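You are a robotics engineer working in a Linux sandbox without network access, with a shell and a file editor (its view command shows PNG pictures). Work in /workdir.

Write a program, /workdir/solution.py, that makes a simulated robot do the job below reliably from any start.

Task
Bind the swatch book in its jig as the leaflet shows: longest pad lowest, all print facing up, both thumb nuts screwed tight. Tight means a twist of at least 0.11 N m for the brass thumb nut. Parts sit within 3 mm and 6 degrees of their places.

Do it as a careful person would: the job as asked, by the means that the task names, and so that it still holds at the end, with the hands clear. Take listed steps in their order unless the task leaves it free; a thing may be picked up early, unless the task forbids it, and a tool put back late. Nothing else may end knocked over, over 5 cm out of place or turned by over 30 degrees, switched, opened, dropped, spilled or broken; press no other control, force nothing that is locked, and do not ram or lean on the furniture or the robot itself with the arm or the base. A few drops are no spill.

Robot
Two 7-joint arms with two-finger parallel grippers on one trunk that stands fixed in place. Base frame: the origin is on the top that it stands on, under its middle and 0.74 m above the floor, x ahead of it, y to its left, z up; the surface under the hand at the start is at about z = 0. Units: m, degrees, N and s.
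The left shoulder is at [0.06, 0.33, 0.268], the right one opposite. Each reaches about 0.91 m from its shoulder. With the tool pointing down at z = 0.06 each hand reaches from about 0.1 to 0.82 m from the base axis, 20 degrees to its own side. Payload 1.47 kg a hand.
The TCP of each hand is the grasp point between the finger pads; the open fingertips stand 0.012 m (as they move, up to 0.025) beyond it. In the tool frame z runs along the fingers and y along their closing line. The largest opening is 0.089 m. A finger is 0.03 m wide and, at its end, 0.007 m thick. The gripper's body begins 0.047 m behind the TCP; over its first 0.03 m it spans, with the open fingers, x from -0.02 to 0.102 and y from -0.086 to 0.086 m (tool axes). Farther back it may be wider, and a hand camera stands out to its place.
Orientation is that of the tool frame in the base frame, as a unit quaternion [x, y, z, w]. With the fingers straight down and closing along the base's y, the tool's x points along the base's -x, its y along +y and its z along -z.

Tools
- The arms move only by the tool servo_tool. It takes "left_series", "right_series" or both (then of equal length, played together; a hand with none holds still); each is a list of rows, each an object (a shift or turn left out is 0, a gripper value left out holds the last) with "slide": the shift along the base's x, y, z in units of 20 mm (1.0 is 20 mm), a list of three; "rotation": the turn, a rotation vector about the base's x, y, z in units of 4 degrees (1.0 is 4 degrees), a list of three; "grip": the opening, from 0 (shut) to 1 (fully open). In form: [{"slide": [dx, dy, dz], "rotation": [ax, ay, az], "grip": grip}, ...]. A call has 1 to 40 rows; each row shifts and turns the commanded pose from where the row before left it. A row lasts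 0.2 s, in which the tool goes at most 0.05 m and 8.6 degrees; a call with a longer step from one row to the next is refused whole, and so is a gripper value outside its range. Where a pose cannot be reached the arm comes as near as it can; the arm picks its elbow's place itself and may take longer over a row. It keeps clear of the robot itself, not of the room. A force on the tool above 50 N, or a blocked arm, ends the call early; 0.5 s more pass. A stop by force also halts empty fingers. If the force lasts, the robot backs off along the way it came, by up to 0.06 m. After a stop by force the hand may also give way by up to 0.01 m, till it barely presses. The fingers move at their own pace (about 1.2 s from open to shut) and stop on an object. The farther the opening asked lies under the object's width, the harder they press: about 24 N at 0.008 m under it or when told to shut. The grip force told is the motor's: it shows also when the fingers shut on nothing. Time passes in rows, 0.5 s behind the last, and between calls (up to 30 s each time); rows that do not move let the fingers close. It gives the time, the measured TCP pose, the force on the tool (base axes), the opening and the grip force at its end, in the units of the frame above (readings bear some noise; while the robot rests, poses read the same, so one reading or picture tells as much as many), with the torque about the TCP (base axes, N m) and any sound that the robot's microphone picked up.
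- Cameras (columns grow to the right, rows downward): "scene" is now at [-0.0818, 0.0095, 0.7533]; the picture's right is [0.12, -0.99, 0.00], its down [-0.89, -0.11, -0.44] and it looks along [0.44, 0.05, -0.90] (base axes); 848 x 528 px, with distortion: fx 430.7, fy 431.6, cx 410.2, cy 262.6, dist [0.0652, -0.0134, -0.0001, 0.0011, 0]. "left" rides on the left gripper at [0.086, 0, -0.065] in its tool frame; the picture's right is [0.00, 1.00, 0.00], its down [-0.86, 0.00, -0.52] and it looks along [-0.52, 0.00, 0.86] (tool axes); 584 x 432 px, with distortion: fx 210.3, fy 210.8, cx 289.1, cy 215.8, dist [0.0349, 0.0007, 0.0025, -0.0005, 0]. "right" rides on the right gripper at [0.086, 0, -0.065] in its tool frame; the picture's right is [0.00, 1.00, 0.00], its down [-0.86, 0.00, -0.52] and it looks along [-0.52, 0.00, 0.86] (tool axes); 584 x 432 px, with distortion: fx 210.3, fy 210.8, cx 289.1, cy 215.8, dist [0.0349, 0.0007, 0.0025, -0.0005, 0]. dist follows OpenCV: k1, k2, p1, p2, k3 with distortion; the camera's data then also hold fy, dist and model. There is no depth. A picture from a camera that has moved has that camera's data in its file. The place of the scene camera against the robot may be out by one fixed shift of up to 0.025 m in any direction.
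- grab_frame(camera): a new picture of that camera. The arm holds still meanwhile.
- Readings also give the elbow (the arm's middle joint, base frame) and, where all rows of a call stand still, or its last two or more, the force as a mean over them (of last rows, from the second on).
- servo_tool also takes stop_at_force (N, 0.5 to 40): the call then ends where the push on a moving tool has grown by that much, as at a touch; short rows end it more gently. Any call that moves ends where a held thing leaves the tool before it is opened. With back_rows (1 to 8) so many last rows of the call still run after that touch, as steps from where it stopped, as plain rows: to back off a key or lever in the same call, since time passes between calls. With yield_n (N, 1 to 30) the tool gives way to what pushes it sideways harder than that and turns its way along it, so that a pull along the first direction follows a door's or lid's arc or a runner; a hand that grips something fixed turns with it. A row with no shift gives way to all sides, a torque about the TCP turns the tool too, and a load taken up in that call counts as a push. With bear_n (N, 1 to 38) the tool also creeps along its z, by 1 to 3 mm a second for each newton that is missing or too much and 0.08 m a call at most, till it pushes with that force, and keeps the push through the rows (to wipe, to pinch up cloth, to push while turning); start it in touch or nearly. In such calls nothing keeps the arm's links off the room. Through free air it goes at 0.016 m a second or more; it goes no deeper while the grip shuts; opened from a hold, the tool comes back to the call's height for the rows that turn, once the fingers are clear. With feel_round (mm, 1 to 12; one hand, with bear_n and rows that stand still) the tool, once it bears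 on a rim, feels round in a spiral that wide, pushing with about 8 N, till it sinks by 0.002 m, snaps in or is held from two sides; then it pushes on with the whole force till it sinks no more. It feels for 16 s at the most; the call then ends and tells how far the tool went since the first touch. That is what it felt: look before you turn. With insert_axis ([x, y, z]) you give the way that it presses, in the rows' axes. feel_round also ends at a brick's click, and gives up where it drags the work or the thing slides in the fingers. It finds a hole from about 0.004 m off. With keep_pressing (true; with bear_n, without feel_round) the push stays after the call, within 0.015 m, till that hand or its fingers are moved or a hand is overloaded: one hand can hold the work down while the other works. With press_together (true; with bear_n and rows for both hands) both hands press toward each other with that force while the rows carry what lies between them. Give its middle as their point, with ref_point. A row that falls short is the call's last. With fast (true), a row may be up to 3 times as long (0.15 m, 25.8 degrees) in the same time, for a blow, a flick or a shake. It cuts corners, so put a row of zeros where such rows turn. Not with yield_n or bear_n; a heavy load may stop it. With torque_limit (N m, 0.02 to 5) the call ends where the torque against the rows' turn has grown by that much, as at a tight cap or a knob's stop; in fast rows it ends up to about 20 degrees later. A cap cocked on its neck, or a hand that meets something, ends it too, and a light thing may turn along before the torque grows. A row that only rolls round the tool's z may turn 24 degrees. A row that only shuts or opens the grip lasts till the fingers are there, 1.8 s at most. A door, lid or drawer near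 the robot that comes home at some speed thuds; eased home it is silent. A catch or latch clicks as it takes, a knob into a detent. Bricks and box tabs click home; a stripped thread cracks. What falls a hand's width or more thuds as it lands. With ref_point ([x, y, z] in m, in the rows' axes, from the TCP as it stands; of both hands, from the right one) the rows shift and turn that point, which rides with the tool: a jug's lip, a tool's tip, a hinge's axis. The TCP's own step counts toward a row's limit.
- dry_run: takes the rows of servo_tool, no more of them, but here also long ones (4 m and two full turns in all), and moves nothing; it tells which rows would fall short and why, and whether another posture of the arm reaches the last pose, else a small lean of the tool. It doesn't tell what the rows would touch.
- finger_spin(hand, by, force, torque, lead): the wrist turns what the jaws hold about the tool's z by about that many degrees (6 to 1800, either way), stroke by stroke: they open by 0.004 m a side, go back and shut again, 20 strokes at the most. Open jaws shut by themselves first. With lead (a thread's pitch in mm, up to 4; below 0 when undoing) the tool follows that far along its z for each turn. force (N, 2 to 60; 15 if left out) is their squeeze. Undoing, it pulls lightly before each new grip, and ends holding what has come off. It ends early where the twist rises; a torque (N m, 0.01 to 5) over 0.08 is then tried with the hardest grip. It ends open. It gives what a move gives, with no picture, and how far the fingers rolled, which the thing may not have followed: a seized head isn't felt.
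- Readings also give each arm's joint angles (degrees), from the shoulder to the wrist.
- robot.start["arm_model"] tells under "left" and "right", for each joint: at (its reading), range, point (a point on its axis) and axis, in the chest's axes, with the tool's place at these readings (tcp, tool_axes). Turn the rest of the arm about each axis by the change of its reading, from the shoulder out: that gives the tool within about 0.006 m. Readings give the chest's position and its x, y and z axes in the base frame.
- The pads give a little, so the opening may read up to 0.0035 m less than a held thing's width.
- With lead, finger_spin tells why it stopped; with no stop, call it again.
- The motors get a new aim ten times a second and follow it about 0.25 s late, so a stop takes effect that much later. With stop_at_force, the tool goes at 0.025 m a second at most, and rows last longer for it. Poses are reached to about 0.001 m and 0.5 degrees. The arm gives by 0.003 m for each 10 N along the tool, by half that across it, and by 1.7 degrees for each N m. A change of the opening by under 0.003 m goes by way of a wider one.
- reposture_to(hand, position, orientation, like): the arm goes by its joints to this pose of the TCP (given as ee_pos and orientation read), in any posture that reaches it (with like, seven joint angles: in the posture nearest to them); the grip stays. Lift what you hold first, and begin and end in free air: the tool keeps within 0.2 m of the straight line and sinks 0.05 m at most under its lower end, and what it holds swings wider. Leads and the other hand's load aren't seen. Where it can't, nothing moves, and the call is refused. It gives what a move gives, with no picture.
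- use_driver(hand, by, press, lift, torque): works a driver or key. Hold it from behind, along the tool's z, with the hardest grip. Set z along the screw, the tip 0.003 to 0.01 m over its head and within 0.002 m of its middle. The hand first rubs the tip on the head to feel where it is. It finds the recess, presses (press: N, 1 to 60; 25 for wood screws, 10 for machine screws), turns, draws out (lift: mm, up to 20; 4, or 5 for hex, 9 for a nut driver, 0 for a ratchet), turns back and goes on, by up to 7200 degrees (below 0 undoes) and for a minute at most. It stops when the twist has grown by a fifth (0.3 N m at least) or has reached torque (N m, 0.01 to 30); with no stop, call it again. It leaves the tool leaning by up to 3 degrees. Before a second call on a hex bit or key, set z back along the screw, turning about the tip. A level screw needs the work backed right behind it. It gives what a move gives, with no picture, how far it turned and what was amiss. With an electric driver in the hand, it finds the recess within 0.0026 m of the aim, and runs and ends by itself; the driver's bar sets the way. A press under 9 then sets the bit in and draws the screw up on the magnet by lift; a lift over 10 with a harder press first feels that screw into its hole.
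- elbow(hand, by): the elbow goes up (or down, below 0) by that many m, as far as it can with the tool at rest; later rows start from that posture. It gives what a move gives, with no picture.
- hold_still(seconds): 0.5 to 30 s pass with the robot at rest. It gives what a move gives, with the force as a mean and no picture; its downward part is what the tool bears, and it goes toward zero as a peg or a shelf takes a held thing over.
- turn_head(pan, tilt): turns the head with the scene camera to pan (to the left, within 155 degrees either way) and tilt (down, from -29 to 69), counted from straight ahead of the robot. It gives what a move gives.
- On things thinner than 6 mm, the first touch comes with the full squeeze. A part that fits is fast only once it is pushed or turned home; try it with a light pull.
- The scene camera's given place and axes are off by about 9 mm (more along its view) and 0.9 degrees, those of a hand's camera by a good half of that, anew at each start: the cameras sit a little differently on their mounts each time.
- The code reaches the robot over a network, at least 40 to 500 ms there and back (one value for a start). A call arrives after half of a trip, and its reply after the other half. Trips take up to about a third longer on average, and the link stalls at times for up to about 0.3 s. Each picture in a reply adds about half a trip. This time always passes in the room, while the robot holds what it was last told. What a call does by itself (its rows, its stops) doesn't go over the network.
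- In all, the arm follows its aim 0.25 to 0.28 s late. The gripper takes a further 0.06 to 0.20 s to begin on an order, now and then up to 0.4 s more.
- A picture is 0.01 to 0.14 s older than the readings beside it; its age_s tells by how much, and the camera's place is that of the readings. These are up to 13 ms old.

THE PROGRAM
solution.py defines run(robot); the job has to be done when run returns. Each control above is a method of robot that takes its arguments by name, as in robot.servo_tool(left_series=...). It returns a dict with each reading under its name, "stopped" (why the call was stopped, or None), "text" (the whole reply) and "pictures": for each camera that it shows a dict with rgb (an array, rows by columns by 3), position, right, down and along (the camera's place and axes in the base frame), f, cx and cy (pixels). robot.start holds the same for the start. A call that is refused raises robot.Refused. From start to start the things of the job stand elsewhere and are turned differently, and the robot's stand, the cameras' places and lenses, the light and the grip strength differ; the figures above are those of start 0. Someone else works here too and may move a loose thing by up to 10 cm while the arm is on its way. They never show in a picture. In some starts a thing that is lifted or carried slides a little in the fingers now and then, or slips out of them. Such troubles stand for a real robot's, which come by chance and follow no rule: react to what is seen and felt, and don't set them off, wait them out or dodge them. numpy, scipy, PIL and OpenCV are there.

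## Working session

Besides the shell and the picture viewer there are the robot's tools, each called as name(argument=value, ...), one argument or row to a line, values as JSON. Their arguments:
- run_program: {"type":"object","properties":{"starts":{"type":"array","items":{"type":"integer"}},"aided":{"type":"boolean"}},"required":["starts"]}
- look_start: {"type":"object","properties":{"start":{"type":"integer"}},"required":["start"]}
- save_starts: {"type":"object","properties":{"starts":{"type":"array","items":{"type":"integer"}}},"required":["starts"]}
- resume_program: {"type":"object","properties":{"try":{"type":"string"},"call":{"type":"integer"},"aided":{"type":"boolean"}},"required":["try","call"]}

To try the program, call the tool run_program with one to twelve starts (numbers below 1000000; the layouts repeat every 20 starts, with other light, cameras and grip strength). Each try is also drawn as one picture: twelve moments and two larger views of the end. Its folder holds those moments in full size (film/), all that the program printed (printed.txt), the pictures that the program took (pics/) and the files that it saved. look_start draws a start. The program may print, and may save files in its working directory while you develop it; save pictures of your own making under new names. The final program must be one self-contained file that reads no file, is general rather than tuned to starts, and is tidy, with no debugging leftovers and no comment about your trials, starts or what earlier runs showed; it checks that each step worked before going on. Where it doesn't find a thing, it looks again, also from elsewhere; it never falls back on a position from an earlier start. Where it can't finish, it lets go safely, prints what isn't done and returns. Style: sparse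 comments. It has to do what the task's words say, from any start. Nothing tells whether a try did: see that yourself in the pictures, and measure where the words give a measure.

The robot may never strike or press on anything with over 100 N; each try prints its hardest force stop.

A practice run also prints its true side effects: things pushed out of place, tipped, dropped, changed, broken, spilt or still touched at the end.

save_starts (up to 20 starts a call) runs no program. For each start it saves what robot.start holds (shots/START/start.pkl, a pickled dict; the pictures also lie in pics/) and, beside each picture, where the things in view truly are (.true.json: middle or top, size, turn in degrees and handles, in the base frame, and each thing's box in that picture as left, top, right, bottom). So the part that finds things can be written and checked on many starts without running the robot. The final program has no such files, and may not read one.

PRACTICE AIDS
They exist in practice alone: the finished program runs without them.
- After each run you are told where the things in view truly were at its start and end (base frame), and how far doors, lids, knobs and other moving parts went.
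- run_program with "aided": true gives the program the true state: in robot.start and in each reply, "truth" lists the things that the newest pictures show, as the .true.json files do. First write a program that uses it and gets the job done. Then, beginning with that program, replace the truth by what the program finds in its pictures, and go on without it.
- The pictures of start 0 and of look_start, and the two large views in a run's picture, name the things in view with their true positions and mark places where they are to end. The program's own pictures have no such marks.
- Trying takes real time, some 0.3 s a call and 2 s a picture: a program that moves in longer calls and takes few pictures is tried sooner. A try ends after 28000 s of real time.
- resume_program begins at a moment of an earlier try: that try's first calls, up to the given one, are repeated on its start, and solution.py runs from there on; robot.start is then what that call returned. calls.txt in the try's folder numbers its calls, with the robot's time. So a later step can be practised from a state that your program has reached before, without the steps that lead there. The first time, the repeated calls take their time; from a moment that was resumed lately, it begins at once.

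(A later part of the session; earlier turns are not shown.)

run_program(
  starts=[1,2,3,4,5,6,7,8],
)

```text
start 1: the program ran to its end; ended at 785 s after 392 calls; force stops 0; side effects: none; picture: runs/013_start1/film.png
truly, at the start (base frame, m): purple card pad middle [0.295, -0.314, 0.014], turned -100.0 degrees; blue card pad middle [0.37, 0.271, 0.014], turned -99.0 degrees; green card pad middle [0.192, 0.298, 0.014], turned -99.0 degrees; yellow card pad middle [0.384, -0.329, 0.014], turned -100.0 degrees; orange card pad middle [0.281, 0.285, 0.014], turned -99.0 degrees; pink card pad middle [0.206, -0.299, 0.014], turned -100.0 degrees; front cover middle [0.404, -0.02, 0.014], turned -116.0 degrees; brass thumb nut middle [0.192, 0.039, 0.007], turned 143.0 degrees; brass thumb nut middle [0.36, 0.439, 0.007], turned 137.0 degrees; leaflet middle [0.6, -0.038, 0.133], turned -88.0 degrees; cover rest middle [0.404, -0.02, 0.006], turned -116.0 degrees; cover board carton middle [0.65, 0.46, 0.045], turned -88.0 degrees; card rest middle [0.281, 0.285, 0.006], turned -99.0 degrees; back cover middle [0.26, 0.02, 0.028], turned -90.0 degrees
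truly, at the end (base frame, m): purple card pad middle [0.261, 0.024, 0.013], turned -90.0 degrees; blue card pad middle [0.261, 0.033, 0.018], turned -90.0 degrees; green card pad middle [0.261, 0.043, 0.022], turned -90.0 degrees; yellow card pad middle [0.26, 0.052, 0.027], turned -90.0 degrees; orange card pad middle [0.261, 0.061, 0.031], turned -89.0 degrees; pink card pad middle [0.261, 0.071, 0.036], turned -89.0 degrees; front cover middle [0.261, 0.08, 0.039], turned -89.0 degrees; brass thumb nut middle [0.241, 0.109, 0.047], turned -148.0 degrees; brass thumb nut middle [0.279, 0.109, 0.047], turned 140.0 degrees
ch as was asked; the commanded pose now li']
  nut depth 0.71 [ 0.89 -0.74]
  nut held [-1.3 -0.  28.9] [-1.1  0.1 28.9] nu0.47 0.0163
    left 395.7 [0.2795 0.1096 0.0764] [-0.3  0.2  0. ] ['stopped in row 6 (left hand): the force on the tool changed by as much as was asked; the commanded pose now li']
  nut depth 0.56 [-0.17  0.43]
  nut held [-1.3 -0.  28.9] [-1.1  0.2 28.9] nu0.53 0.0163
    left 401.1 [0.2796 0.1082 0.0738] [-1.  -0.3  1.1] ['stopped in row 9 (left hand): the force on the tool changed by as much as was asked; the commanded pose now li']
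  nut depth 3.12 [-1.46  0.33]
  spin {'torque': 0.14, 'lead': 0.8} 900.0 [0.2788 0.109  0.0707] 0.0257
  spin {'torque': 0.14, 'lead': 0.8} 900.0 [0.2791 0.1092 0.0686] 0.0257
    left 549.6 [0.2781 0.1084 0.0691] [-0.4  0.   0.7] ['stopped: the twist at the wrist rose to the torque asked for']
  spin {'torque': 0.14, 'lead': 0.8} 343.0 [0.2781 0.1084 0.0691] 0.0257
thumb nut lap 0 0.67 [0.351 0.432] 0
thumb nut lap 0 0.57 [0.185 0.037] 0
  nut? [193.3  37.9  -0. ] [-0.  0.] 0.0 nu0.91
  nut? [307.1 103.8  -0. ] [-0. -0.] -0.0 nu0.44
  nut? [193.4  38.2  -0. ] [-0.  0.] 0.0 nu1.00
  nut grasp left 0 0.05
  nut [192.4  37.6   0. ] [-0.  0.] 0.0 nu0.93
  nut [192.2  37.9   0. ] [-0.  0.] -0.0 nu0.94
  nut [192.2  37.6   0. ] [-0.  0.] -0.0 nu0.83
  nut held [ 0.3  0.  29.9] [ 0.   0.2 29.9] nu0.83 0.0158
  nut held [ 0.3  0.  29.9] [-0.4  0.1 29.9] nu0.50 0.0158
  post [0.21 0.22] po1.00
  nut held [ 0.3  0.  29.9] [-0.4  0.  29.9] nu0.58 0.0158
    left 593.4 [0.2409 0.1082 0.0756] [-0.1  0.2 -0.5] ['stopped in row 7 (left hand): the force on the tool changed by as much as was asked; the commanded pose now li']
  nut depth 2.38 [0.65 0.08]
  spin {'torque': 0.14, 'lead': 0.8} 900.0 [0.2407 0.1087 0.0727] 0.0258
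  spin {'torque': 0.14, 'lead': 0.8} 900.0 [0.2412 0.1083 0.0712] 0.0258
    left 742.6 [0.2412 0.1088 0.0698] [-0.2 -0.2 -0.4] ['stopped: the twist at the wrist rose to the torque asked for']
  spin {'torque': 0.14, 'lead': 0.8} 367.0 [0.2412 0.1088 0.0698] 0.0259
    left 763.0 [0.2411 0.1078 0.0696] [-0.2  0.   0.3] ['stopped: the twist at the wrist rose to the torque asked for']
  spin {'torque': 0.2, 'lead': 0.8} 17.0 [0.2411 0.1078 0.0696] 0.0266
    left 779.6 [0.2791 0.1082 0.0694] [-0.6  1.1 -0.1] ['stopped: the twist at the wrist rose to the torque asked for']
  spin {'torque': 0.2, 'lead': 0.8} 11.0 [0.2791 0.1082 0.0694] 0.0257
The swatch book is bound and both thumb nuts are tight.

start 2: the program ran to its end; ended at 1270 s after 826 calls; force stops 0; side effects: none; picture: runs/013_start2/film.png
truly, at the start (base frame, m): purple card pad middle [0.355, -0.357, 0.014], turned -119.0 degrees; blue card pad middle [0.453, 0.114, 0.014], turned -118.0 degrees; green card pad middle [0.295, 0.199, 0.014], turned -118.0 degrees; yellow card pad middle [0.433, -0.401, 0.014], turned -119.0 degrees; orange card pad middle [0.374, 0.156, 0.014], turned -118.0 degrees; pink card pad middle [0.276, -0.313, 0.014], turned -119.0 degrees; front cover middle [0.46, -0.109, 0.014], turned -60.0 degrees; brass thumb nut middle [0.186, 0.012, 0.007], turned -76.0 degrees; brass thumb nut middle [0.152, -0.099, 0.007], turned 150.0 degrees; card rest middle [0.374, 0.156, 0.006], turned -118.0 degrees; back cover middle [0.31, -0.08, 0.028], turned -90.0 degrees; card rest middle [0.355, -0.357, 0.006], turned -119.0 degrees; cover rest middle [0.46, -0.109, 0.006], turned -60.0 degrees; leaflet middle [0.662, -0.17, 0.133], turned -89.0 degrees
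truly, at the end (base frame, m): purple card pad middle [0.29, -0.074, 0.016], turned -78.0 degrees; blue card pad middle [0.287, -0.065, 0.021], turned -78.0 degrees; green card pad middle [0.285, -0.055, 0.025], turned -79.0 degrees; yellow card pad middle [0.283, -0.046, 0.03], turned -78.0 degrees; orange card pad middle [0.281, -0.037, 0.034], turned -78.0 degrees; pink card pad middle [0.28, -0.027, 0.039], turned -78.0 degrees; front cover middle [0.278, -0.018, 0.042], turned -77.0 degrees; brass thumb nut middle [0.327, 0.008, 0.015], turned 78.0 degrees; brass thumb nut middle [0.291, 0.014, 0.055], turned -142.0 degrees; card rest middle [0.355, -0.357, 0.006], turned -119.0 degrees
e thumb nut was not found
thumb nut lap 0 0.7 [ 0.616 -0.159] 0
  nut? [ 666.2 -114.9   -0. ] [ 0. -0.] 0.0 nu0.16
  nut? [644.  -97.3   0. ] [-0. -0.] -0.0 nu0.28
  nut? [672.4 -49.4  -0. ] [-0.  0.] 0.0 nu0.35
thumb nut lap 1 0.57 [ 0.626 -0.169] 0
  nut? [ 665.  -105.8    0. ] [-0.  0.] 0.0 nu0.11
  nut? [642.2 -92.1  -0. ] [ 0. -0.] 0.0 nu0.22
  nut? [675.  -47.8   0. ] [0. 0.] 0.0 
thumb nut lap 1 0.53 [ 0.689 -0.069] 0
thumb nut lap 1 0.33 [ 0.689 -0.124] 0
  nut? [672.7 -75.4  -0. ] [ 0. -0.] 0.0 nu0.44
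thumb nut lap 2 0.57 [ 0.626 -0.169] 0
  nut? [ 666.2 -108.1   -0. ] [ 0. -0.] 0.0 nu0.20
  nut? [643.  -91.9   0. ] [-0. -0.] 0.0 nu0.25
  nut? [675.4 -48.1   0. ] [0. 0.] 0.0 
thumb nut lap 3 0.64 [0.266 0.05 ] 0
thumb nut lap 3 0.58 [ 0.267 -0.019] 0
thumb nut lap 3 0.57 [ 0.626 -0.169] 0
  nut? [ 668.8 -109.8    0. ] [ 0. -0.] 0.0 nu0.14
  nut? [644.6 -93.6  -0. ] [ 0. -0.] -0.0 nu0.34
  nut? [676.3 -47.8   0. ] [0. 0.] 0.0 
thumb nut lap 4 0.69 [ 0.617 -0.159] 0
  nut? [ 667.5 -111.9    0. ] [-0.  0.] -0.0 nu0.13
  nut? [643.4 -97.   -0. ] [ 0. -0.] 0.0 nu0.25
  nut? [677.5 -49.1   0. ] [0. 0.] 0.0 
Setback: the thumb nut was not found
thumb nut lap 0 0.69 [ 0.617 -0.159] 0
  nut? [ 667.2 -112.    -0. ] [-0.  0.] -0.0 nu0.16
  nut? [643.3 -97.2  -0. ] [ 0. -0.] -0.0 nu0.24
  nut? [677.7 -49.7   0. ] [0. 0.] 0.0 
thumb nut lap 1 0.54 [ 0.621 -0.18 ] 0
  nut? [ 665.9 -100.9    0. ] [-0.  0.] 0.0 nu0.12
  nut? [644.9 -85.6   0. ] [0. 0.] -0.0 nu0.12
thumb nut lap 1 0.5 [ 0.688 -0.069] 0
thumb nut lap 1 0.32 [ 0.69  -0.124] 0
  nut? [673.6 -74.2  -0. ] [ 0. -0.] 0.0 nu0.49
  nut? [626.1 -18.4   0. ] [-0. -0.] 0.0 nu0.10
thumb nut lap 2 0.57 [ 0.626 -0.169] 0
  nut? [ 667.4 -106.5    0. ] [-0.  0.] 0.0 nu0.11
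  nut? [644.7 -91.4   0. ] [0. 0.] 0.0 nu0.19
  nut? [675.2 -46.8   0. ] [0. 0.] 0.0 
thumb nut lap 3 0.61 [0.265 0.049] 0
thumb nut lap 3 0.57 [ 0.626 -0.169] 0
  nut? [ 666.9 -106.2    0. ] [-0.  0.] 0.0 nu0.14
  nut? [643.  -92.5  -0. ] [ 0. -0.] -0.0 nu0.24
  nut? [676.4 -47.6   0. ] [0. 0.] 0.0 
thumb nut lap 3 0.43 [ 0.268 -0.02 ] 0
thumb nut lap 4 0.68 [ 0.616 -0.159] 0
  nut? [641.7 -96.6  -0. ] [-0. -0.] 0.0 nu0.27
  nut? [ 669.1 -113.5    0. ] [-0.  0.] -0.0 nu0.16
  nut? [679.7 -50.9   0. ] [0. 0.] 0.0 
thumb nut lap 4 0.36 [ 0.636 -0.243] 0
  nut? [ 611.1 -168.9    0. ] [0. 0.] 0.0 nu0.42
  nut? [ 602.2 -341.3   -0. ] [-0.  0.] 0.0 nu0.43
Setback: the thumb nut was not found
Stopped: the thumb nut was not found. Not done: thumb nut.

start 3: the program ran to its end; ended at 835 s after 345 calls; force stops 0; side effects: none; picture: runs/013_start3/film.png
truly, at the start (base frame, m): purple card pad middle [0.245, -0.181, 0.014], turned -89.0 degrees; blue card pad middle [0.376, 0.302, 0.014], turned -93.0 degrees; green card pad middle [0.196, 0.31, 0.014], turned -93.0 degrees; yellow card pad middle [0.335, -0.18, 0.014], turned -89.0 degrees; orange card pad middle [0.286, 0.306, 0.014], turned -93.0 degrees; pink card pad middle [0.155, -0.181, 0.014], turned -89.0 degrees; front cover middle [0.467, -0.009, 0.014], turned -64.0 degrees; brass thumb nut middle [0.438, 0.091, 0.007], turned -78.0 degrees; brass thumb nut middle [0.502, 0.128, 0.007], turned -31.0 degrees; cover rest middle [0.467, -0.009, 0.006], turned -64.0 degrees; leaflet middle [0.668, 0.147, 0.133], turned -90.0 degrees; cover board carton middle [0.7, 0.51, 0.045], turned -88.0 degrees; card rest middle [0.286, 0.306, 0.006], turned -93.0 degrees; back cover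 middle [0.31, 0.07, 0.028], turned -90.0 degrees; card rest middle [0.245, -0.181, 0.006], turned -89.0 degrees
truly, at the end (base frame, m): purple card pad middle [0.31, 0.074, 0.013], turned -90.0 degrees; blue card pad middle [0.311, 0.083, 0.018], turned -90.0 degrees; green card pad middle [0.31, 0.092, 0.022], turned -90.0 degrees; yellow card pad middle [0.31, 0.102, 0.027], turned -91.0 degrees; orange card pad middle [0.31, 0.112, 0.031], turned -91.0 degrees; pink card pad middle [0.31, 0.121, 0.036], turned -90.0 degrees; front cover middle [0.31, 0.13, 0.039], turned -90.0 degrees; brass thumb nut middle [0.291, 0.159, 0.047], turned 140.0 degrees; brass thumb nut middle [0.329, 0.159, 0.047], turned 152.0 degrees
-0.0 nu1.00
  nut? [437.   91.7  -0. ] [-0.  0.] 0.0 nu0.96
  nut? [495.7 203.4   0. ] [-0.  0.] 0.0 nu1.00
  nut? [437.   91.5  -0. ] [-0. -0.] 0.0 nu0.96
  nut grasp left -120 0.0
  nut [495.7 203.7   0. ] [-0.  0.] 0.0 nu0.87
  nut [495.7 203.7   0. ] [-0. -0.] 0.0 nu0.94
  nut [495.7 203.8   0. ] [-0. -0.] 0.0 nu0.92
  nut held [-0.7 -0.  28.8] [-0.6  0.2 28.8] nu1.00 0.0167
  nut held [-0.7 -0.  28.8] [-0.7  0.3 28.8] nu0.53 0.0167
  post [0.15 0.08] po1.00
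  nut held [-0.7 -0.  28.8] [-0.8  0.3 28.8] nu0.50 0.0167
  nut depth 2.39 [-0.15  0.46]
  spin {'torque': 0.14, 'lead': 0.8} 900.0 [0.3283 0.16   0.0719] 0.0261
  spin {'torque': 0.14, 'lead': 0.8} 900.0 [0.3278 0.1599 0.0691] 0.0261
    left 591.8 [0.3285 0.1594 0.0683] [0.1 0.5 0.4] ['stopped: the twist at the wrist rose to the torque asked for']
  spin {'torque': 0.14, 'lead': 0.8} 360.0 [0.3285 0.1594 0.0683] 0.0261
thumb nut lap 0 0.64 [0.629 0.17 ] 0
  nut? [680.4 192.   -0. ] [ 0. -0.] 0.0 nu0.16
  nut? [694.  257.5   0. ] [0. 0.] 0.0 
thumb nut lap 0 0.49 [0.503 0.131] 0
  nut? [437.1  91.8  -0. ] [-0.  0.] 0.0 nu0.96
  nut? [437.4  91.1   0. ] [-0. -0.] 0.0 nu1.00
  nut grasp left -150 0.0
  nut [437.8  91.2   0. ] [-0. -0.] 0.0 nu0.97
  nut [437.6  91.2   0. ] [ 0. -0.] -0.0 nu1.00
  nut [437.4  91.1   0. ] [-0. -0.] -0.0 nu0.97
  nut held [ 0.5 -0.  29.9] [-0.1  0.2 29.9] nu0.92 0.0162
  nut held [ 0.5 -0.  29.9] [-0.2  0.2 29.9] nu0.45 0.0162
  post [ 0.26 -0.43] po1.00
  nut held [ 0.5 -0.  29.9] [-0.1  0.1 29.9] nu0.58 0.0162
    left 635.6 [0.29   0.1593 0.0753] [0.4 0.5 0. ] ['stopped in row 8 (left hand): the force on the tool changed by as much as was asked; the commanded pose now li']
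  nut depth 2.54 [-0.11  0.72]
  spin {'torque': 0.14, 'lead': 0.8} 900.0 [0.2901 0.159  0.0726] 0.0254
  spin {'torque': 0.14, 'lead': 0.8} 900.0 [0.2905 0.1606 0.0692] 0.0254
    left 786.3 [0.2905 0.1597 0.0698] [-0.4  0.4  0.1] ['stopped: the twist at the wrist rose to the torque asked for']
  spin {'torque': 0.14, 'lead': 0.8} 370.0 [0.2905 0.1597 0.0698] 0.0254
    left 807.9 [0.2908 0.1599 0.0698] [-0.1  0.4 -0.3] ['stopped: the twist at the wrist rose to the torque asked for']
  spin {'torque': 0.2, 'lead': 0.8} 18.0 [0.2908 0.1599 0.0698] 0.0266
    left 829.6 [0.3287 0.1593 0.0702] [-0.4  0.4  0.4] ['stopped: the twist at the wrist rose to the torque asked for']
  spin {'torque': 0.2, 'lead': 0.8} 62.0 [0.3287 0.1593 0.0702] 0.0257
The swatch book is bound and both thumb nuts are tight.

start 4: the program ran to its end; ended at 747 s after 291 calls; force stops 0; side effects: none; picture: runs/013_start4/film.png
truly, at the start (base frame, m): purple card pad middle [0.419, -0.298, 0.014], turned -77.0 degrees; blue card pad middle [0.365, 0.282, 0.014], turned -118.0 degrees; green card pad middle [0.206, 0.367, 0.014], turned -118.0 degrees; yellow card pad middle [0.507, -0.278, 0.014], turned -77.0 degrees; orange card pad middle [0.285, 0.325, 0.014], turned -118.0 degrees; pink card pad middle [0.332, -0.318, 0.014], turned -77.0 degrees; front cover middle [0.439, -0.03, 0.014], turned -111.0 degrees; brass thumb nut middle [0.512, -0.004, 0.007], turned 134.0 degrees; brass thumb nut middle [0.499, 0.123, 0.007], turned -41.0 degrees; card rest middle [0.285, 0.325, 0.006], turned -118.0 degrees; cover rest middle [0.439, -0.03, 0.006], turned -111.0 degrees; back cover middle [0.31, 0.02, 0.028], turned -90.0 degrees; cover board carton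 middle [0.7, 0.46, 0.045], turned -88.0 degrees; leaflet middle [0.655, 0.034, 0.133], turned -90.0 degrees; card rest middle [0.419, -0.298, 0.006], turned -77.0 degrees
truly, at the end (base frame, m): purple card pad middle [0.31, 0.024, 0.013], turned -90.0 degrees; blue card pad middle [0.31, 0.033, 0.018], turned -90.0 degrees; green card pad middle [0.31, 0.043, 0.022], turned -90.0 degrees; yellow card pad middle [0.31, 0.052, 0.027], turned -90.0 degrees; orange card pad middle [0.31, 0.062, 0.031], turned -90.0 degrees; pink card pad middle [0.31, 0.071, 0.036], turned -90.0 degrees; front cover middle [0.309, 0.081, 0.039], turned -90.0 degrees; brass thumb nut middle [0.291, 0.109, 0.047], turned -10.0 degrees; brass thumb nut middle [0.329, 0.109, 0.047], turned 169.0 degrees
499.2 122.4   0. ] [-0. -0.] 0.0 nu0.97
  nut held [-0.5 -0.  29.1] [-0.6 -0.3 29.1] nu0.97 0.0163
  nut held [-0.5 -0.  29.1] [-0.8 -0.3 29.1] nu0.58 0.0163
  post [ 0.54 -0.15] po1.00
  nut held [-0.5 -0.  29.1] [-0.9 -0.5 29.1] nu0.67 0.0163
    left 357.6 [0.3282 0.1093 0.0747] [-0.1 -0.3  0.8] ['stopped in row 8 (left hand): the force on the tool changed by as much as was asked; the commanded pose now li']
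  nut depth 2.41 [ 0.04 -0.37]
  spin {'torque': 0.14, 'lead': 0.8} 900.0 [0.3278 0.1084 0.0727] 0.0256
  spin {'torque': 0.14, 'lead': 0.8} 900.0 [0.3278 0.1084 0.07  ] 0.0256
    left 506.9 [0.328  0.1085 0.0687] [ 0.8  0.5 -0.8] ['stopped: the twist at the wrist rose to the torque asked for']
  spin {'torque': 0.14, 'lead': 0.8} 360.0 [0.328  0.1085 0.0687] 0.0263
thumb nut lap 0 0.62 [0.64  0.031] 0
  nut? [655.9  95.1  -0. ] [-0.  0.] -0.0 nu0.17
  nut? [633.4 109.1  -0. ] [ 0. -0.] -0.0 nu0.25
  nut? [663.5 157.8  -0. ] [-0.  0.] 0.0 nu0.33
thumb nut lap 0 0.48 [0.497 0.116] 0
  nut? [510.3  -4.5  -0. ] [-0.  0.] -0.0 nu1.00
  nut? [510.9  -4.9   0. ] [-0.  0.] -0.0 nu1.00
  nut? [611.9 -56.5  -0. ] [-0. -0.] 0.0 nu0.42
  nut grasp left -150 0.0
  nut [511.6  -5.4   0. ] [-0.  0.] 0.0 nu1.00
  nut [511.7  -5.3   0. ] [-0.  0.] -0.0 nu1.00
  nut [511.9  -5.1   0. ] [-0. -0.] 0.0 nu0.91
  nut held [ 0.4  0.  29.4] [ 0.2 -0.3 29.4] nu0.97 0.0163
  nut held [ 0.4  0.  29.4] [-0.1 -0.5 29.4] nu0.50 0.0163
  post [0.61 0.52] po1.00
  nut held [ 0.4  0.  29.4] [-0.1 -0.6 29.4] nu0.58 0.0163
    left 549.0 [0.2893 0.1084 0.0748] [-0.1  0.7  0.8] ['stopped in row 8 (left hand): the force on the tool changed by as much as was asked; the commanded pose now li']
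  nut depth 2.57 [-0.19 -0.16]
  spin {'torque': 0.14, 'lead': 0.8} 900.0 [0.2894 0.1085 0.0727] 0.0256
  spin {'torque': 0.14, 'lead': 0.8} 900.0 [0.2894 0.1102 0.0691] 0.0256
    left 698.7 [0.2895 0.1088 0.068 ] [ 0.5 -0.2  0.1] ['stopped: the twist at the wrist rose to the torque asked for']
  spin {'torque': 0.14, 'lead': 0.8} 391.0 [0.2895 0.1088 0.068 ] 0.0256
    left 720.1 [0.2897 0.1089 0.0702] [ 0.  -1.4 -0.8] ['stopped: the twist at the wrist rose to the torque asked for']
  spin {'torque': 0.2, 'lead': 0.8} 22.0 [0.2897 0.1089 0.0702] 0.0262
    left 741.2 [0.3277 0.1088 0.0702] [ 0.   0.2 -0.1] ['stopped: the twist at the wrist rose to the torque asked for']
  spin {'torque': 0.2, 'lead': 0.8} 21.0 [0.3277 0.1088 0.0702] 0.0266
The swatch book is bound and both thumb nuts are tight.

start 5: the program ran to its end; ended at 420 s after 347 calls; force stops 0; side effects: none; picture: runs/013_start5/film.png
truly, at the start (base frame, m): purple card pad middle [0.451, -0.236, 0.014], turned -94.0 degrees; blue card pad middle [0.374, 0.371, 0.014], turned -78.0 degrees; green card pad middle [0.198, 0.334, 0.014], turned -78.0 degrees; yellow card pad middle [0.541, -0.242, 0.014], turned -94.0 degrees; orange card pad middle [0.286, 0.352, 0.014], turned -78.0 degrees; pink card pad middle [0.361, -0.23, 0.014], turned -94.0 degrees; front cover middle [0.468, 0.022, 0.014], turned -97.0 degrees; brass thumb nut middle [0.328, -0.13, 0.007], turned 130.0 degrees; brass thumb nut middle [0.38, -0.042, 0.007], turned 151.0 degrees; cover rest middle [0.468, 0.022, 0.006], turned -97.0 degrees; back cover middle [0.31, 0.07, 0.028], turned -90.0 degrees; card rest middle [0.451, -0.236, 0.006], turned -94.0 degrees; leaflet middle [0.645, 0.106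, 0.133], turned -96.0 degrees; card rest middle [0.286, 0.352, 0.006], turned -78.0 degrees
truly, at the end (base frame, m): purple card pad middle [0.309, 0.074, 0.013], turned -90.0 degrees; blue card pad middle [0.309, 0.084, 0.018], turned -90.0 degrees; green card pad middle [0.308, 0.093, 0.022], turned -91.0 degrees; yellow card pad middle [0.309, 0.102, 0.027], turned -91.0 degrees; orange card pad middle [0.309, 0.112, 0.031], turned -91.0 degrees; pink card pad middle [0.309, 0.121, 0.036], turned -91.0 degrees; front cover middle [0.469, 0.021, 0.014], turned -96.0 degrees; brass thumb nut middle [0.328, -0.13, 0.007], turned 130.0 degrees; brass thumb nut middle [0.38, -0.042, 0.007], turned 151.0 degrees; card rest middle [0.286, 0.352, 0.006], turned -78.0 degrees
 0.3 -0.9 -0.1] off [-2.5  0.3 33.1] he0.78 ho0.33 si0.55 ta1.00 0.0581
  held [ 10.8  -0.4 -14.6] [-0.2  6.7  0.3] off [11.   0.4 32.2] he1.00 ho0.10 si0.42 ta1.00 0.0581
  held [ -3.1  -0.3 -17.8] [ 0.4 -0.9 -0.2] off [-2.7  0.3 32.9] he0.78 ho0.28 si0.55 ta1.00 0.0581
  held [ -3.   -0.3 -17.7] [ 0.3 -0.9 -0.2] off [-2.6  0.3 33. ] he0.78 ho0.23 si0.55 ta1.00 0.0581
  held [ -3.   -0.3 -17.6] [ 0.3 -0.9 -0.1] off [-2.6  0.3 33. ] he0.78 ho0.25 si0.55 ta1.00 0.0581
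  held [-1.5 -1.6 -6.2] [-0.  21.5  0.8] off [-3.2 -0.5 33.4] he0.83 ho0.12 si0.17 ta0.83 0.0581
  held [ -0.2  -1.3 -17.7] [ 0.2 -7.5  0.1] off [-0.1 -0.6 36.3] he0.83 ho0.33 si0.28 ta0.22 0.0581
Setback: the front cover sits badly in the fingers
    left 384.7 [0.47   0.0197 0.0326] [-0.1 -0.5 -0.2] ['stopped in row 14 (left hand): the force on the tool changed by as much as was asked; the commanded pose now l']
front cover lap 0 1 [0.47 0.02] 83
  hover [472.5  46.2  13. ] [-0.1 -0.4] 83.3 he0.83 ho0.85 si0.88 ta1.00
  low [473.9  50.9  14.6] [-0.7  2.5] 83.8 he0.67 ho0.05 si0.68 ta1.00
Setback: the front cover has moved
front cover lap 0 1 [0.469 0.017] 83
  hover [472.9  46.6  14.1] [ 0.5 -0.9] 83.1 he0.72 ho0.80 si0.92 ta1.00
  low [473.2  46.6  14.8] [ 0.2 -0.4] 83.2 he0.22 ho0.88 si0.88 ta1.00
  held [  0.3  -0.3 -16. ] [ 0.1 -0.4 -0. ] off [-1.9  0.8 66.9] he0.94 ho0.80 si0.70 ta1.00 0.0581
  held [  0.7  -0.3 -15.6] [ 0.1 -0.4  0.1] off [ 0.3  0.2 51. ] he0.78 ho0.90 si0.67 ta1.00 0.0581
    left 405.9 [0.3117 0.1295 0.0662] [ 0.3 -0.1  0.8] ['stopped in row 5 (left hand): the force on the tool changed by as much as was asked; the commanded pose now li']
  held [ -0.9  -0.3 -16.2] [ 0.2 -1.1 -0.1] off [-1.4 -1.7 39.7] he0.89 ho0.17 si0.65 ta1.00 0.0581
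  held [ 13.3  -0.4 -13.4] [0.1 7.2 0.4] off [12.6 -1.6 38.2] he0.83 ho0.17 si0.33 ta0.94 0.0581
  held [ -1.   -0.3 -16.2] [ 0.3 -1.1 -0.1] off [-1.4 -1.7 39.7] he0.94 ho0.17 si0.65 ta1.00 0.0581
  held [ -0.9  -0.3 -16.2] [ 0.3 -1.  -0.1] off [-1.4 -1.7 39.6] he0.89 ho0.17 si0.65 ta1.00 0.0581
  held [ -0.8  -0.3 -16.1] [ 0.3 -1.1 -0.1] off [-1.3 -1.7 39.8] he0.89 ho0.20 si0.65 ta1.00 0.0581
  held [-0.7 -0.6 -7.3] [ 0.4 17.8  0. ] off [-2.5 -1.9 39.1] he0.94 ho0.17 si0.23 ta0.78 0.0581
  held [  2.4  -0.3 -22.7] [  0.1 -15.7   0.3] off [ 0.9 -1.6 40.4] he0.94 ho0.75 si0.15 ta0.44 0.0581
Setback: the front cover sits badly in the fingers
Stopped: the front cover sits badly in the fingers. Not done: front cover, thumb nut, thumb nut.

start 6: the program ran to its end; ended at 524 s after 409 calls; force stops 0; side effects: none; picture: runs/013_start6/film.png
truly, at the start (base frame, m): purple card pad middle [0.315, -0.461, 0.014], turned -77.0 degrees; blue card pad middle [0.333, 0.181, 0.014], turned -76.0 degrees; green card pad middle [0.158, 0.136, 0.014], turned -76.0 degrees; yellow card pad middle [0.403, -0.441, 0.014], turned -77.0 degrees; orange card pad middle [0.246, 0.159, 0.014], turned -76.0 degrees; front cover middle [0.421, -0.138, 0.014], turned -103.0 degrees; brass thumb nut middle [0.233, -0.038, 0.007], turned 166.0 degrees; brass thumb nut middle [0.181, -0.217, 0.007], turned -143.0 degrees; card rest middle [0.315, -0.461, 0.006], turned -77.0 degrees; leaflet middle [0.634, -0.23, 0.133], turned -98.0 degrees; binding post carton middle [0.68, -0.56, 0.025], turned -95.0 degrees; cover rest middle [0.421, -0.138, 0.006], turned -103.0 degrees; cover board carton middle [0.7, 0.31, 0.045], turned -88.0 degrees; back cover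 middle [0.31, -0.13, 0.028], turned -90.0 degrees
truly, at the end (base frame, m): purple card pad middle [0.31, -0.127, 0.013], turned -90.0 degrees; blue card pad middle [0.31, -0.117, 0.018], turned -90.0 degrees; green card pad middle [0.31, -0.108, 0.022], turned -90.0 degrees; yellow card pad middle [0.31, -0.099, 0.027], turned -90.0 degrees; orange card pad middle [0.31, -0.088, 0.031], turned -90.0 degrees; pink card pad middle [0.311, -0.079, 0.036], turned -89.0 degrees; front cover middle [0.31, -0.07, 0.039], turned -90.0 degrees; brass thumb nut middle [0.233, -0.038, 0.007], turned 166.0 degrees; brass thumb nut middle [0.181, -0.217, 0.007], turned -143.0 degrees; card rest middle [0.315, -0.461, 0.006], turned -77.0 degrees
016 m and 4.0 degrees; no clear posture reaches
    dry right [ 0.181 -0.217  0.029] 0 right hand would fall short: row 4 (row 4: joint 2, 4 at its end (1 is at the shoulder); short by 0.031 m and 0.0 degrees; another posture o
    dry right [ 0.181 -0.217  0.029] 30 right hand would fall short: row 4 (row 4: joint 2, 4 at its end (1 is at the shoulder); short by 0.031 m and 0.0 degrees; another posture o
    dry right [ 0.181 -0.217  0.029] 60 right hand would fall short: row 5 (row 5: joint 2, 4 at its end (1 is at the shoulder); short by 0.029 m and 0.0 degrees; another posture o
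    dry right [ 0.181 -0.217  0.029] 90 right hand would fall short: row 6 (row 6: joint 2, 4 at its end (1 is at the shoulder); short by 0.029 m and 0.0 degrees; another posture o
Setback: the thumb nut is out of reach
thumb nut lap 0 1 [ 0.181 -0.217] 0
  nut? [ 181.9 -216.9   -0. ] [-0.  0.] 0.0 nu1.00
  nut? [ 181.2 -217.3   -0. ] [0. 0.] 0.0 nu1.00
    dry left [ 0.181 -0.217  0.029] 0 left hand would fall short: row 2, 3, 4 (row 2: the arm would meet the other arm; short by 0.017 m and 1.0 degrees; no clear posture reaches
    dry left [ 0.181 -0.217  0.029] 30 left hand would fall short: row 2, 3, 4 (row 2: the arm would meet the other arm; short by 0.019 m and 4.0 degrees; no clear posture reaches
    dry left [ 0.181 -0.217  0.029] -30 left hand would fall short: row 2, 3, 4 (row 2: the arm would meet the other arm; short by 0.027 m and 8.0 degrees; no clear posture reaches
    dry left [ 0.181 -0.217  0.029] 60 left hand would fall short: row 3, 4, 5 (row 3: the arm would meet the other arm; short by 0.016 m and 4.0 degrees; no clear posture reaches
    dry right [ 0.181 -0.217  0.029] 0 right hand would fall short: row 4 (row 4: joint 2, 4 at its end (1 is at the shoulder); short by 0.025 m and 0.0 degrees; another posture o
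    dry right [ 0.181 -0.217  0.029] 30 right hand would fall short: row 4 (row 4: joint 2, 4 at its end (1 is at the shoulder); short by 0.021 m and 0.0 degrees; another posture o
    dry right [ 0.181 -0.217  0.029] 60 right hand would fall short: row 5 (row 5: joint 2, 4 at its end (1 is at the shoulder); short by 0.024 m and 0.0 degrees; another posture o
    dry right [ 0.181 -0.217  0.029] 90 right hand would fall short: row 6 (row 6: joint 2, 4 at its end (1 is at the shoulder); short by 0.027 m and 0.0 degrees; another posture o
Setback: the thumb nut is out of reach
Stopped: the thumb nut is out of reach. Not done: thumb nut, thumb nut.

start 7: the program ran to its end; ended at 952 s after 460 calls; force stops 0; side effects: none; picture: runs/013_start7/film.png
truly, at the start (base frame, m): purple card pad middle [0.273, -0.29, 0.014], turned -107.0 degrees; blue card pad middle [0.402, 0.21, 0.014], turned -113.0 degrees; green card pad middle [0.237, 0.281, 0.014], turned -113.0 degrees; yellow card pad middle [0.36, -0.315, 0.014], turned -107.0 degrees; orange card pad middle [0.32, 0.246, 0.014], turned -113.0 degrees; pink card pad middle [0.187, -0.264, 0.014], turned -107.0 degrees; front cover middle [0.423, -0.081, 0.014], turned -78.0 degrees; brass thumb nut middle [0.484, 0.38, 0.007], turned 174.0 degrees; brass thumb nut middle [0.224, 0.052, 0.007], turned 54.0 degrees; card rest middle [0.32, 0.246, 0.006], turned -113.0 degrees; cover rest middle [0.423, -0.081, 0.006], turned -78.0 degrees; leaflet middle [0.608, -0.034, 0.133], turned -90.0 degrees; back cover middle [0.31, -0.03, 0.028], turned -90.0 degrees; cover board carton middle [0.7, 0.41, 0.045], turned -88.0 degrees; card rest middle [0.273, -0.29, 0.006], turned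 -107.0 degrees
truly, at the end (base frame, m): purple card pad middle [0.31, -0.027, 0.013], turned -91.0 degrees; blue card pad middle [0.309, -0.018, 0.018], turned -91.0 degrees; green card pad middle [0.309, -0.008, 0.022], turned -91.0 degrees; yellow card pad middle [0.31, 0.001, 0.027], turned -91.0 degrees; orange card pad middle [0.31, 0.011, 0.031], turned -91.0 degrees; pink card pad middle [0.31, 0.02, 0.036], turned -91.0 degrees; front cover middle [0.31, 0.03, 0.039], turned -91.0 degrees; brass thumb nut middle [0.291, 0.059, 0.047], turned 119.0 degrees; brass thumb nut middle [0.329, 0.059, 0.047], turned 115.0 degrees
 [ 0.7  0.  29.1] [ 0.8  0.2 29.1] nu1.00 0.0168
  nut held [ 0.7  0.  29.1] [ 0.3  0.2 29.1] nu0.47 0.0168
  post [0.89 0.06] po1.00
  nut held [ 0.7  0.  29.1] [ 0.2  0.4 29.1] nu0.44 0.0168
    left 561.8 [0.3292 0.0586 0.075 ] [-0.4  0.4  0.4] ['stopped in row 8 (left hand): the force on the tool changed by as much as was asked; the commanded pose now li']
  nut depth 2.13 [-0.22 -1.16]
  spin {'torque': 0.14, 'lead': 0.8} 900.0 [0.3284 0.0597 0.0717] 0.0262
  spin {'torque': 0.14, 'lead': 0.8} 900.0 [0.3287 0.0584 0.0691] 0.0262
    left 711.2 [0.328  0.0589 0.0702] [-0.6  0.2  0.1] ['stopped: the twist at the wrist rose to the torque asked for']
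  spin {'torque': 0.14, 'lead': 0.8} 344.0 [0.328  0.0589 0.0702] 0.0263
thumb nut lap 0 0.6 [0.22  0.038] 0
thumb nut lap 0 0.54 [0.482 0.376] 0
  nut? [483.3 379.6  -0. ] [-0. -0.] 0.0 nu0.91
  nut? [483.4 379.8  -0. ] [-0. -0.] 0.0 nu1.00
  nut grasp left 120 0.0
  nut [483.8 379.7   0. ] [-0. -0.] 0.0 nu1.00
  nut [483.4 379.8   0. ] [-0. -0.] 0.0 nu1.00
  nut [483.5 379.8   0. ] [-0. -0.] 0.0 nu0.92
  nut held [-0.1  0.  30.4] [-0.   0.1 30.4] nu1.00 0.0169
  nut held [-0.1  0.  30.4] [-0.5 -0.3 30.4] nu0.47 0.0169
  post [0.09 0.3 ] po1.00
  nut held [-0.1  0.  30.4] [-0.4 -0.1 30.4] nu0.69 0.0169
    left 748.4 [0.2915 0.06   0.0785] [-0.6  0.1  0.9] ['stopped in row 5 (left hand): the force on the tool changed by as much as was asked; the commanded pose now li']
  nut depth -0.11 [ 1.13 -1.64]
  nut held [-0.1  0.  30.4] [-0.5 -0.3 30.4] nu0.53 0.0169
    left 754.8 [0.2897 0.0589 0.0758] [ 0.7 -0.3  1. ] ['stopped in row 8 (left hand): the force on the tool changed by as much as was asked; the commanded pose now li']
  nut depth 2.65 [0.06 0.07]
  spin {'torque': 0.14, 'lead': 0.8} 900.0 [0.29  0.059 0.073] 0.026
  spin {'torque': 0.14, 'lead': 0.8} 900.0 [0.29   0.0585 0.0707] 0.026
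    left 903.6 [0.291  0.0586 0.0694] [ 0.1 -0.5 -0.2] ['stopped: the twist at the wrist rose to the torque asked for']
  spin {'torque': 0.14, 'lead': 0.8} 370.0 [0.291  0.0586 0.0694] 0.026
    left 924.3 [0.2903 0.0574 0.0702] [-0.2  0.1  0. ] ['stopped: the twist at the wrist rose to the torque asked for']
  spin {'torque': 0.2, 'lead': 0.8} 2.0 [0.2903 0.0574 0.0702] 0.0257
    left 945.3 [0.3281 0.057  0.072 ] [-0.5 -0.2 -0.3] ['stopped: the twist at the wrist rose to the torque asked for']
  spin {'torque': 0.2, 'lead': 0.8} 2.0 [0.3281 0.057  0.072 ] 0.0252
The swatch book is bound and both thumb nuts are tight.

start 8: the program ran to its end; ended at 196 s after 147 calls; force stops 0; side effects: none; picture: runs/013_start8/film.png
truly, at the start (base frame, m): purple card pad middle [0.305, -0.317, 0.014], turned -117.0 degrees; blue card pad middle [0.414, 0.283, 0.014], turned -93.0 degrees; green card pad middle [0.235, 0.292, 0.014], turned -93.0 degrees; yellow card pad middle [0.385, -0.358, 0.014], turned -117.0 degrees; orange card pad middle [0.324, 0.288, 0.014], turned -93.0 degrees; pink card pad middle [0.226, -0.276, 0.014], turned -117.0 degrees; front cover middle [0.44, -0.012, 0.014], turned -96.0 degrees; brass thumb nut middle [0.21, -0.129, 0.007], turned -4.0 degrees; brass thumb nut middle [0.172, -0.124, 0.007], turned -32.0 degrees; cover rest middle [0.44, -0.012, 0.006], turned -96.0 degrees; leaflet middle [0.614, 0.04, 0.133], turned -93.0 degrees; back cover middle [0.31, -0.03, 0.028], turned -90.0 degrees; card rest middle [0.324, 0.288, 0.006], turned -93.0 degrees; card rest middle [0.305, -0.317, 0.006], turned -117.0 degrees
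truly, at the end (base frame, m): purple card pad middle [0.312, -0.027, 0.013], turned -89.0 degrees; blue card pad middle [0.311, -0.018, 0.018], turned -89.0 degrees; green card pad middle [0.247, 0.072, 0.009], turned -115.0 degrees; yellow card pad middle [0.385, -0.358, 0.014], turned -117.0 degrees; orange card pad middle [0.324, 0.288, 0.014], turned -93.0 degrees; pink card pad middle [0.226, -0.276, 0.014], turned -117.0 degrees; front cover middle [0.44, -0.012, 0.014], turned -96.0 degrees; brass thumb nut middle [0.21, -0.129, 0.007], turned -4.0 degrees; brass thumb nut middle [0.172, -0.124, 0.007], turned -32.0 degrees
ho0.85 si1.00
  low [278.5 130.2  12.1] [-14.3   0.3] 64.3 he0.94 ho0.70 si0.88
    left 153.0 [0.2463 0.0723 0.0452] [-2.   0.8  1.9] ['stopped in row 3 (left hand): the force on the tool changed by as much as was asked; the commanded pose now li']
Setback: the fingers met something at the green pad
green pad lap 0 1 [0.247 0.071] 64
  hover [274.4 132.3   8.7] [-9.2 -0.3] 65.8 he0.89 ho1.00 si0.93
  low [274.2 132.7  10.9] [-11.9   0.2] 65.7 he0.94 ho1.00 si0.95
    left 160.3 [0.2432 0.0728 0.0443] [ 0.3  0.1 -0.6] ['stopped in row 3 (left hand): the force on the tool changed by as much as was asked; the commanded pose now li']
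Setback: the fingers met something at the green pad
green pad lap 0 1 [0.247 0.071] 66
  hover [274.3 132.3   8.6] [-9.7 -0.7] 65.7 he0.72 ho0.93 si0.95
  low [274.6 132.6  11.5] [-12.4   0. ] 65.7 he0.94 ho0.95 si0.98
    left 167.7 [0.244  0.0718 0.0434] [-1.2  0.4  1.4] ['stopped in row 3 (left hand): the force on the tool changed by as much as was asked; the commanded pose now li']
Setback: the fingers met something at the green pad
green pad lap 0 1 [0.247 0.071] 66
  hover [274.6 132.1   8.2] [-8.3 -0.8] 65.7 he0.94 ho0.95 si0.97
  low [274.6 132.5  10.8] [-11.    0.1] 65.7 he0.89 ho0.95 si0.97
    SHORT left [0.245 0.073 0.046] [ 0.0045 -0.0026  0.0077] [38.5, -12.2, 17.8, 167.7, -11.7, 13.7, 133.1]
    left 175.2 [0.2495 0.0701 0.053 ] [-1.3  1.7  0.9] ['stopped in row 3 (left hand): the force on the tool changed by as much as was asked; the commanded pose now li']
Setback: the fingers met something at the green pad
green pad lap 0 1 [0.247 0.071] 66
  hover [274.5 132.4   8.2] [-8.2 -0.4] 65.8 he0.94 ho1.00 si0.97
  low [274.3 132.8  10.6] [-10.8   0.2] 65.7 he0.83 ho1.00 si0.98
    left 182.2 [0.2449 0.0724 0.0465] [-0.5  0.2  1.1] ['stopped in row 3 (left hand): the force on the tool changed by as much as was asked; the commanded pose now li']
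Setback: the fingers met something at the green pad
green pad lap 0 1 [0.247 0.071] 66
  hover [274.4 132.4   9.4] [-10.4  -1.1] 65.7 he0.94 ho1.00 si0.93
  low [274.3 132.4  11.1] [-12.1   0.1] 65.7 he0.72 ho1.00 si0.95
    left 189.4 [0.2449 0.0734 0.0455] [-1.7 -0.4  0.4] ['stopped in row 2 (left hand): the force on the tool changed by as much as was asked; the commanded pose now li']
Setback: the fingers met something at the green pad
Stopped: the fingers met something at the green pad. Not done: green pad, yellow pad, orange pad, pink pad, front cover, thumb nut, thumb nut.
```

```bash
cd /workdir; for s in 1 2 3 4 5 6 7 8; do echo "== $s"; grep -n -E "Setback|sound|SHORT|REFUSED|draw out" runs/013_start$s/printed.txt | cut -c1-170 | head -14; done
```

```text
== 1
34:  draw out orange pad [ 0.066 -0.01 ]
40:  draw out green pad [ 0.071 -0.01 ]
72:  draw out pink pad [ 0.058 -0.01 ]
94:Setback: the front cover has moved
111:Setback: the front cover is not seated on the stack
== 2
77:Setback: the front cover is not seated on the stack
90:Setback: the front cover sits badly in the fingers
96:Setback: the front cover slipped out of the fingers
142:Setback: the thumb nut did not go onto its post
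192:Setback: the thumb nut was not found
224:Setback: the thumb nut was not found
253:Setback: the thumb nut was not found
283:Setback: the thumb nut was not found
312:Setback: the thumb nut was not found
338:Setback: the thumb nut was not found
367:Setback: the thumb nut was not found
== 3
16:Setback: the purple pad slipped out of the fingers
20:    SHORT right [0.312 0.074 0.099] [-0.0019 -0.0018 -0.0044] [45.6, 11.7, 12.5, 126.9, -3.4, 41.2, -29.5]
31:Setback: the blue pad slipped out of the fingers
46:  draw out orange pad [ 0.06  -0.003]
52:  draw out green pad [ 0.064 -0.003]
67:Setback: the yellow pad slipped out of the fingers
116:Setback: the thumb nut has moved
== 4
33:  draw out orange pad [ 0.059 -0.032]
39:  draw out green pad [ 0.062 -0.033]
== 5
37:  draw out orange pad [0.064 0.013]
43:  draw out green pad [0.068 0.014]
87:Setback: the front cover has moved
100:Setback: the front cover sits badly in the fingers
118:Setback: the front cover sits badly in the fingers
136:Setback: the front cover sits badly in the fingers
149:Setback: the front cover sits badly in the fingers
154:Setback: the front cover has moved
168:Setback: the front cover sits badly in the fingers
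== 6
35:Setback: the green pad slipped out of the fingers
90:Setback: the front cover sits badly in the fingers
95:Setback: the front cover has moved
118:Setback: the thumb nut is out of reach
130:Setback: the thumb nut is out of reach
142:Setback: the thumb nut is out of reach
154:Setback: the thumb nut is out of reach
166:Setback: the thumb nut is out of reach
178:Setback: the thumb nut is out of reach
190:Setback: the thumb nut is out of reach
== 7
25:Setback: the blue pad slipped out of the fingers
71:    SHORT left [0.309 0.011 0.24 ] [ 0.0006 -0.0042 -0.0022] [26.4, -12.9, 24.0, 127.6, 5.9, 64.4, 137.4]
74:  draw out pink pad [ 0.076 -0.023]
86:    SHORT right [0.309 0.02  0.1  ] [ 0.0007  0.0003 -0.004 ] [53.8, 4.6, 0.6, 135.5, 0.0, 40.0, -36.0]
91:    SHORT right [0.308 0.03  0.097] [-0.0045 -0.0015 -0.0006] [52.4, 5.0, 3.2, 134.8, 0.2, 40.2, -34.4]
105:Setback: the front cover sits badly in the fingers
119:Setback: the front cover sits badly in the fingers
136:Setback: the front cover sits badly in the fingers
154:Setback: the front cover is not seated on the stack
== 8
32:Setback: the green pad slipped out of the fingers
37:Setback: the fingers met something at the green pad
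42:Setback: the fingers met something at the green pad
47:Setback: the fingers met something at the green pad
51:    SHORT left [0.245 0.073 0.046] [ 0.0045 -0.0026  0.0077] [38.5, -12.2, 17.8, 167.7, -11.7, 13.7, 133.1]
53:Setback: the fingers met something at the green pad
58:Setback: the fingers met something at the green pad
63:Setback: the fingers met something at the green pad
```

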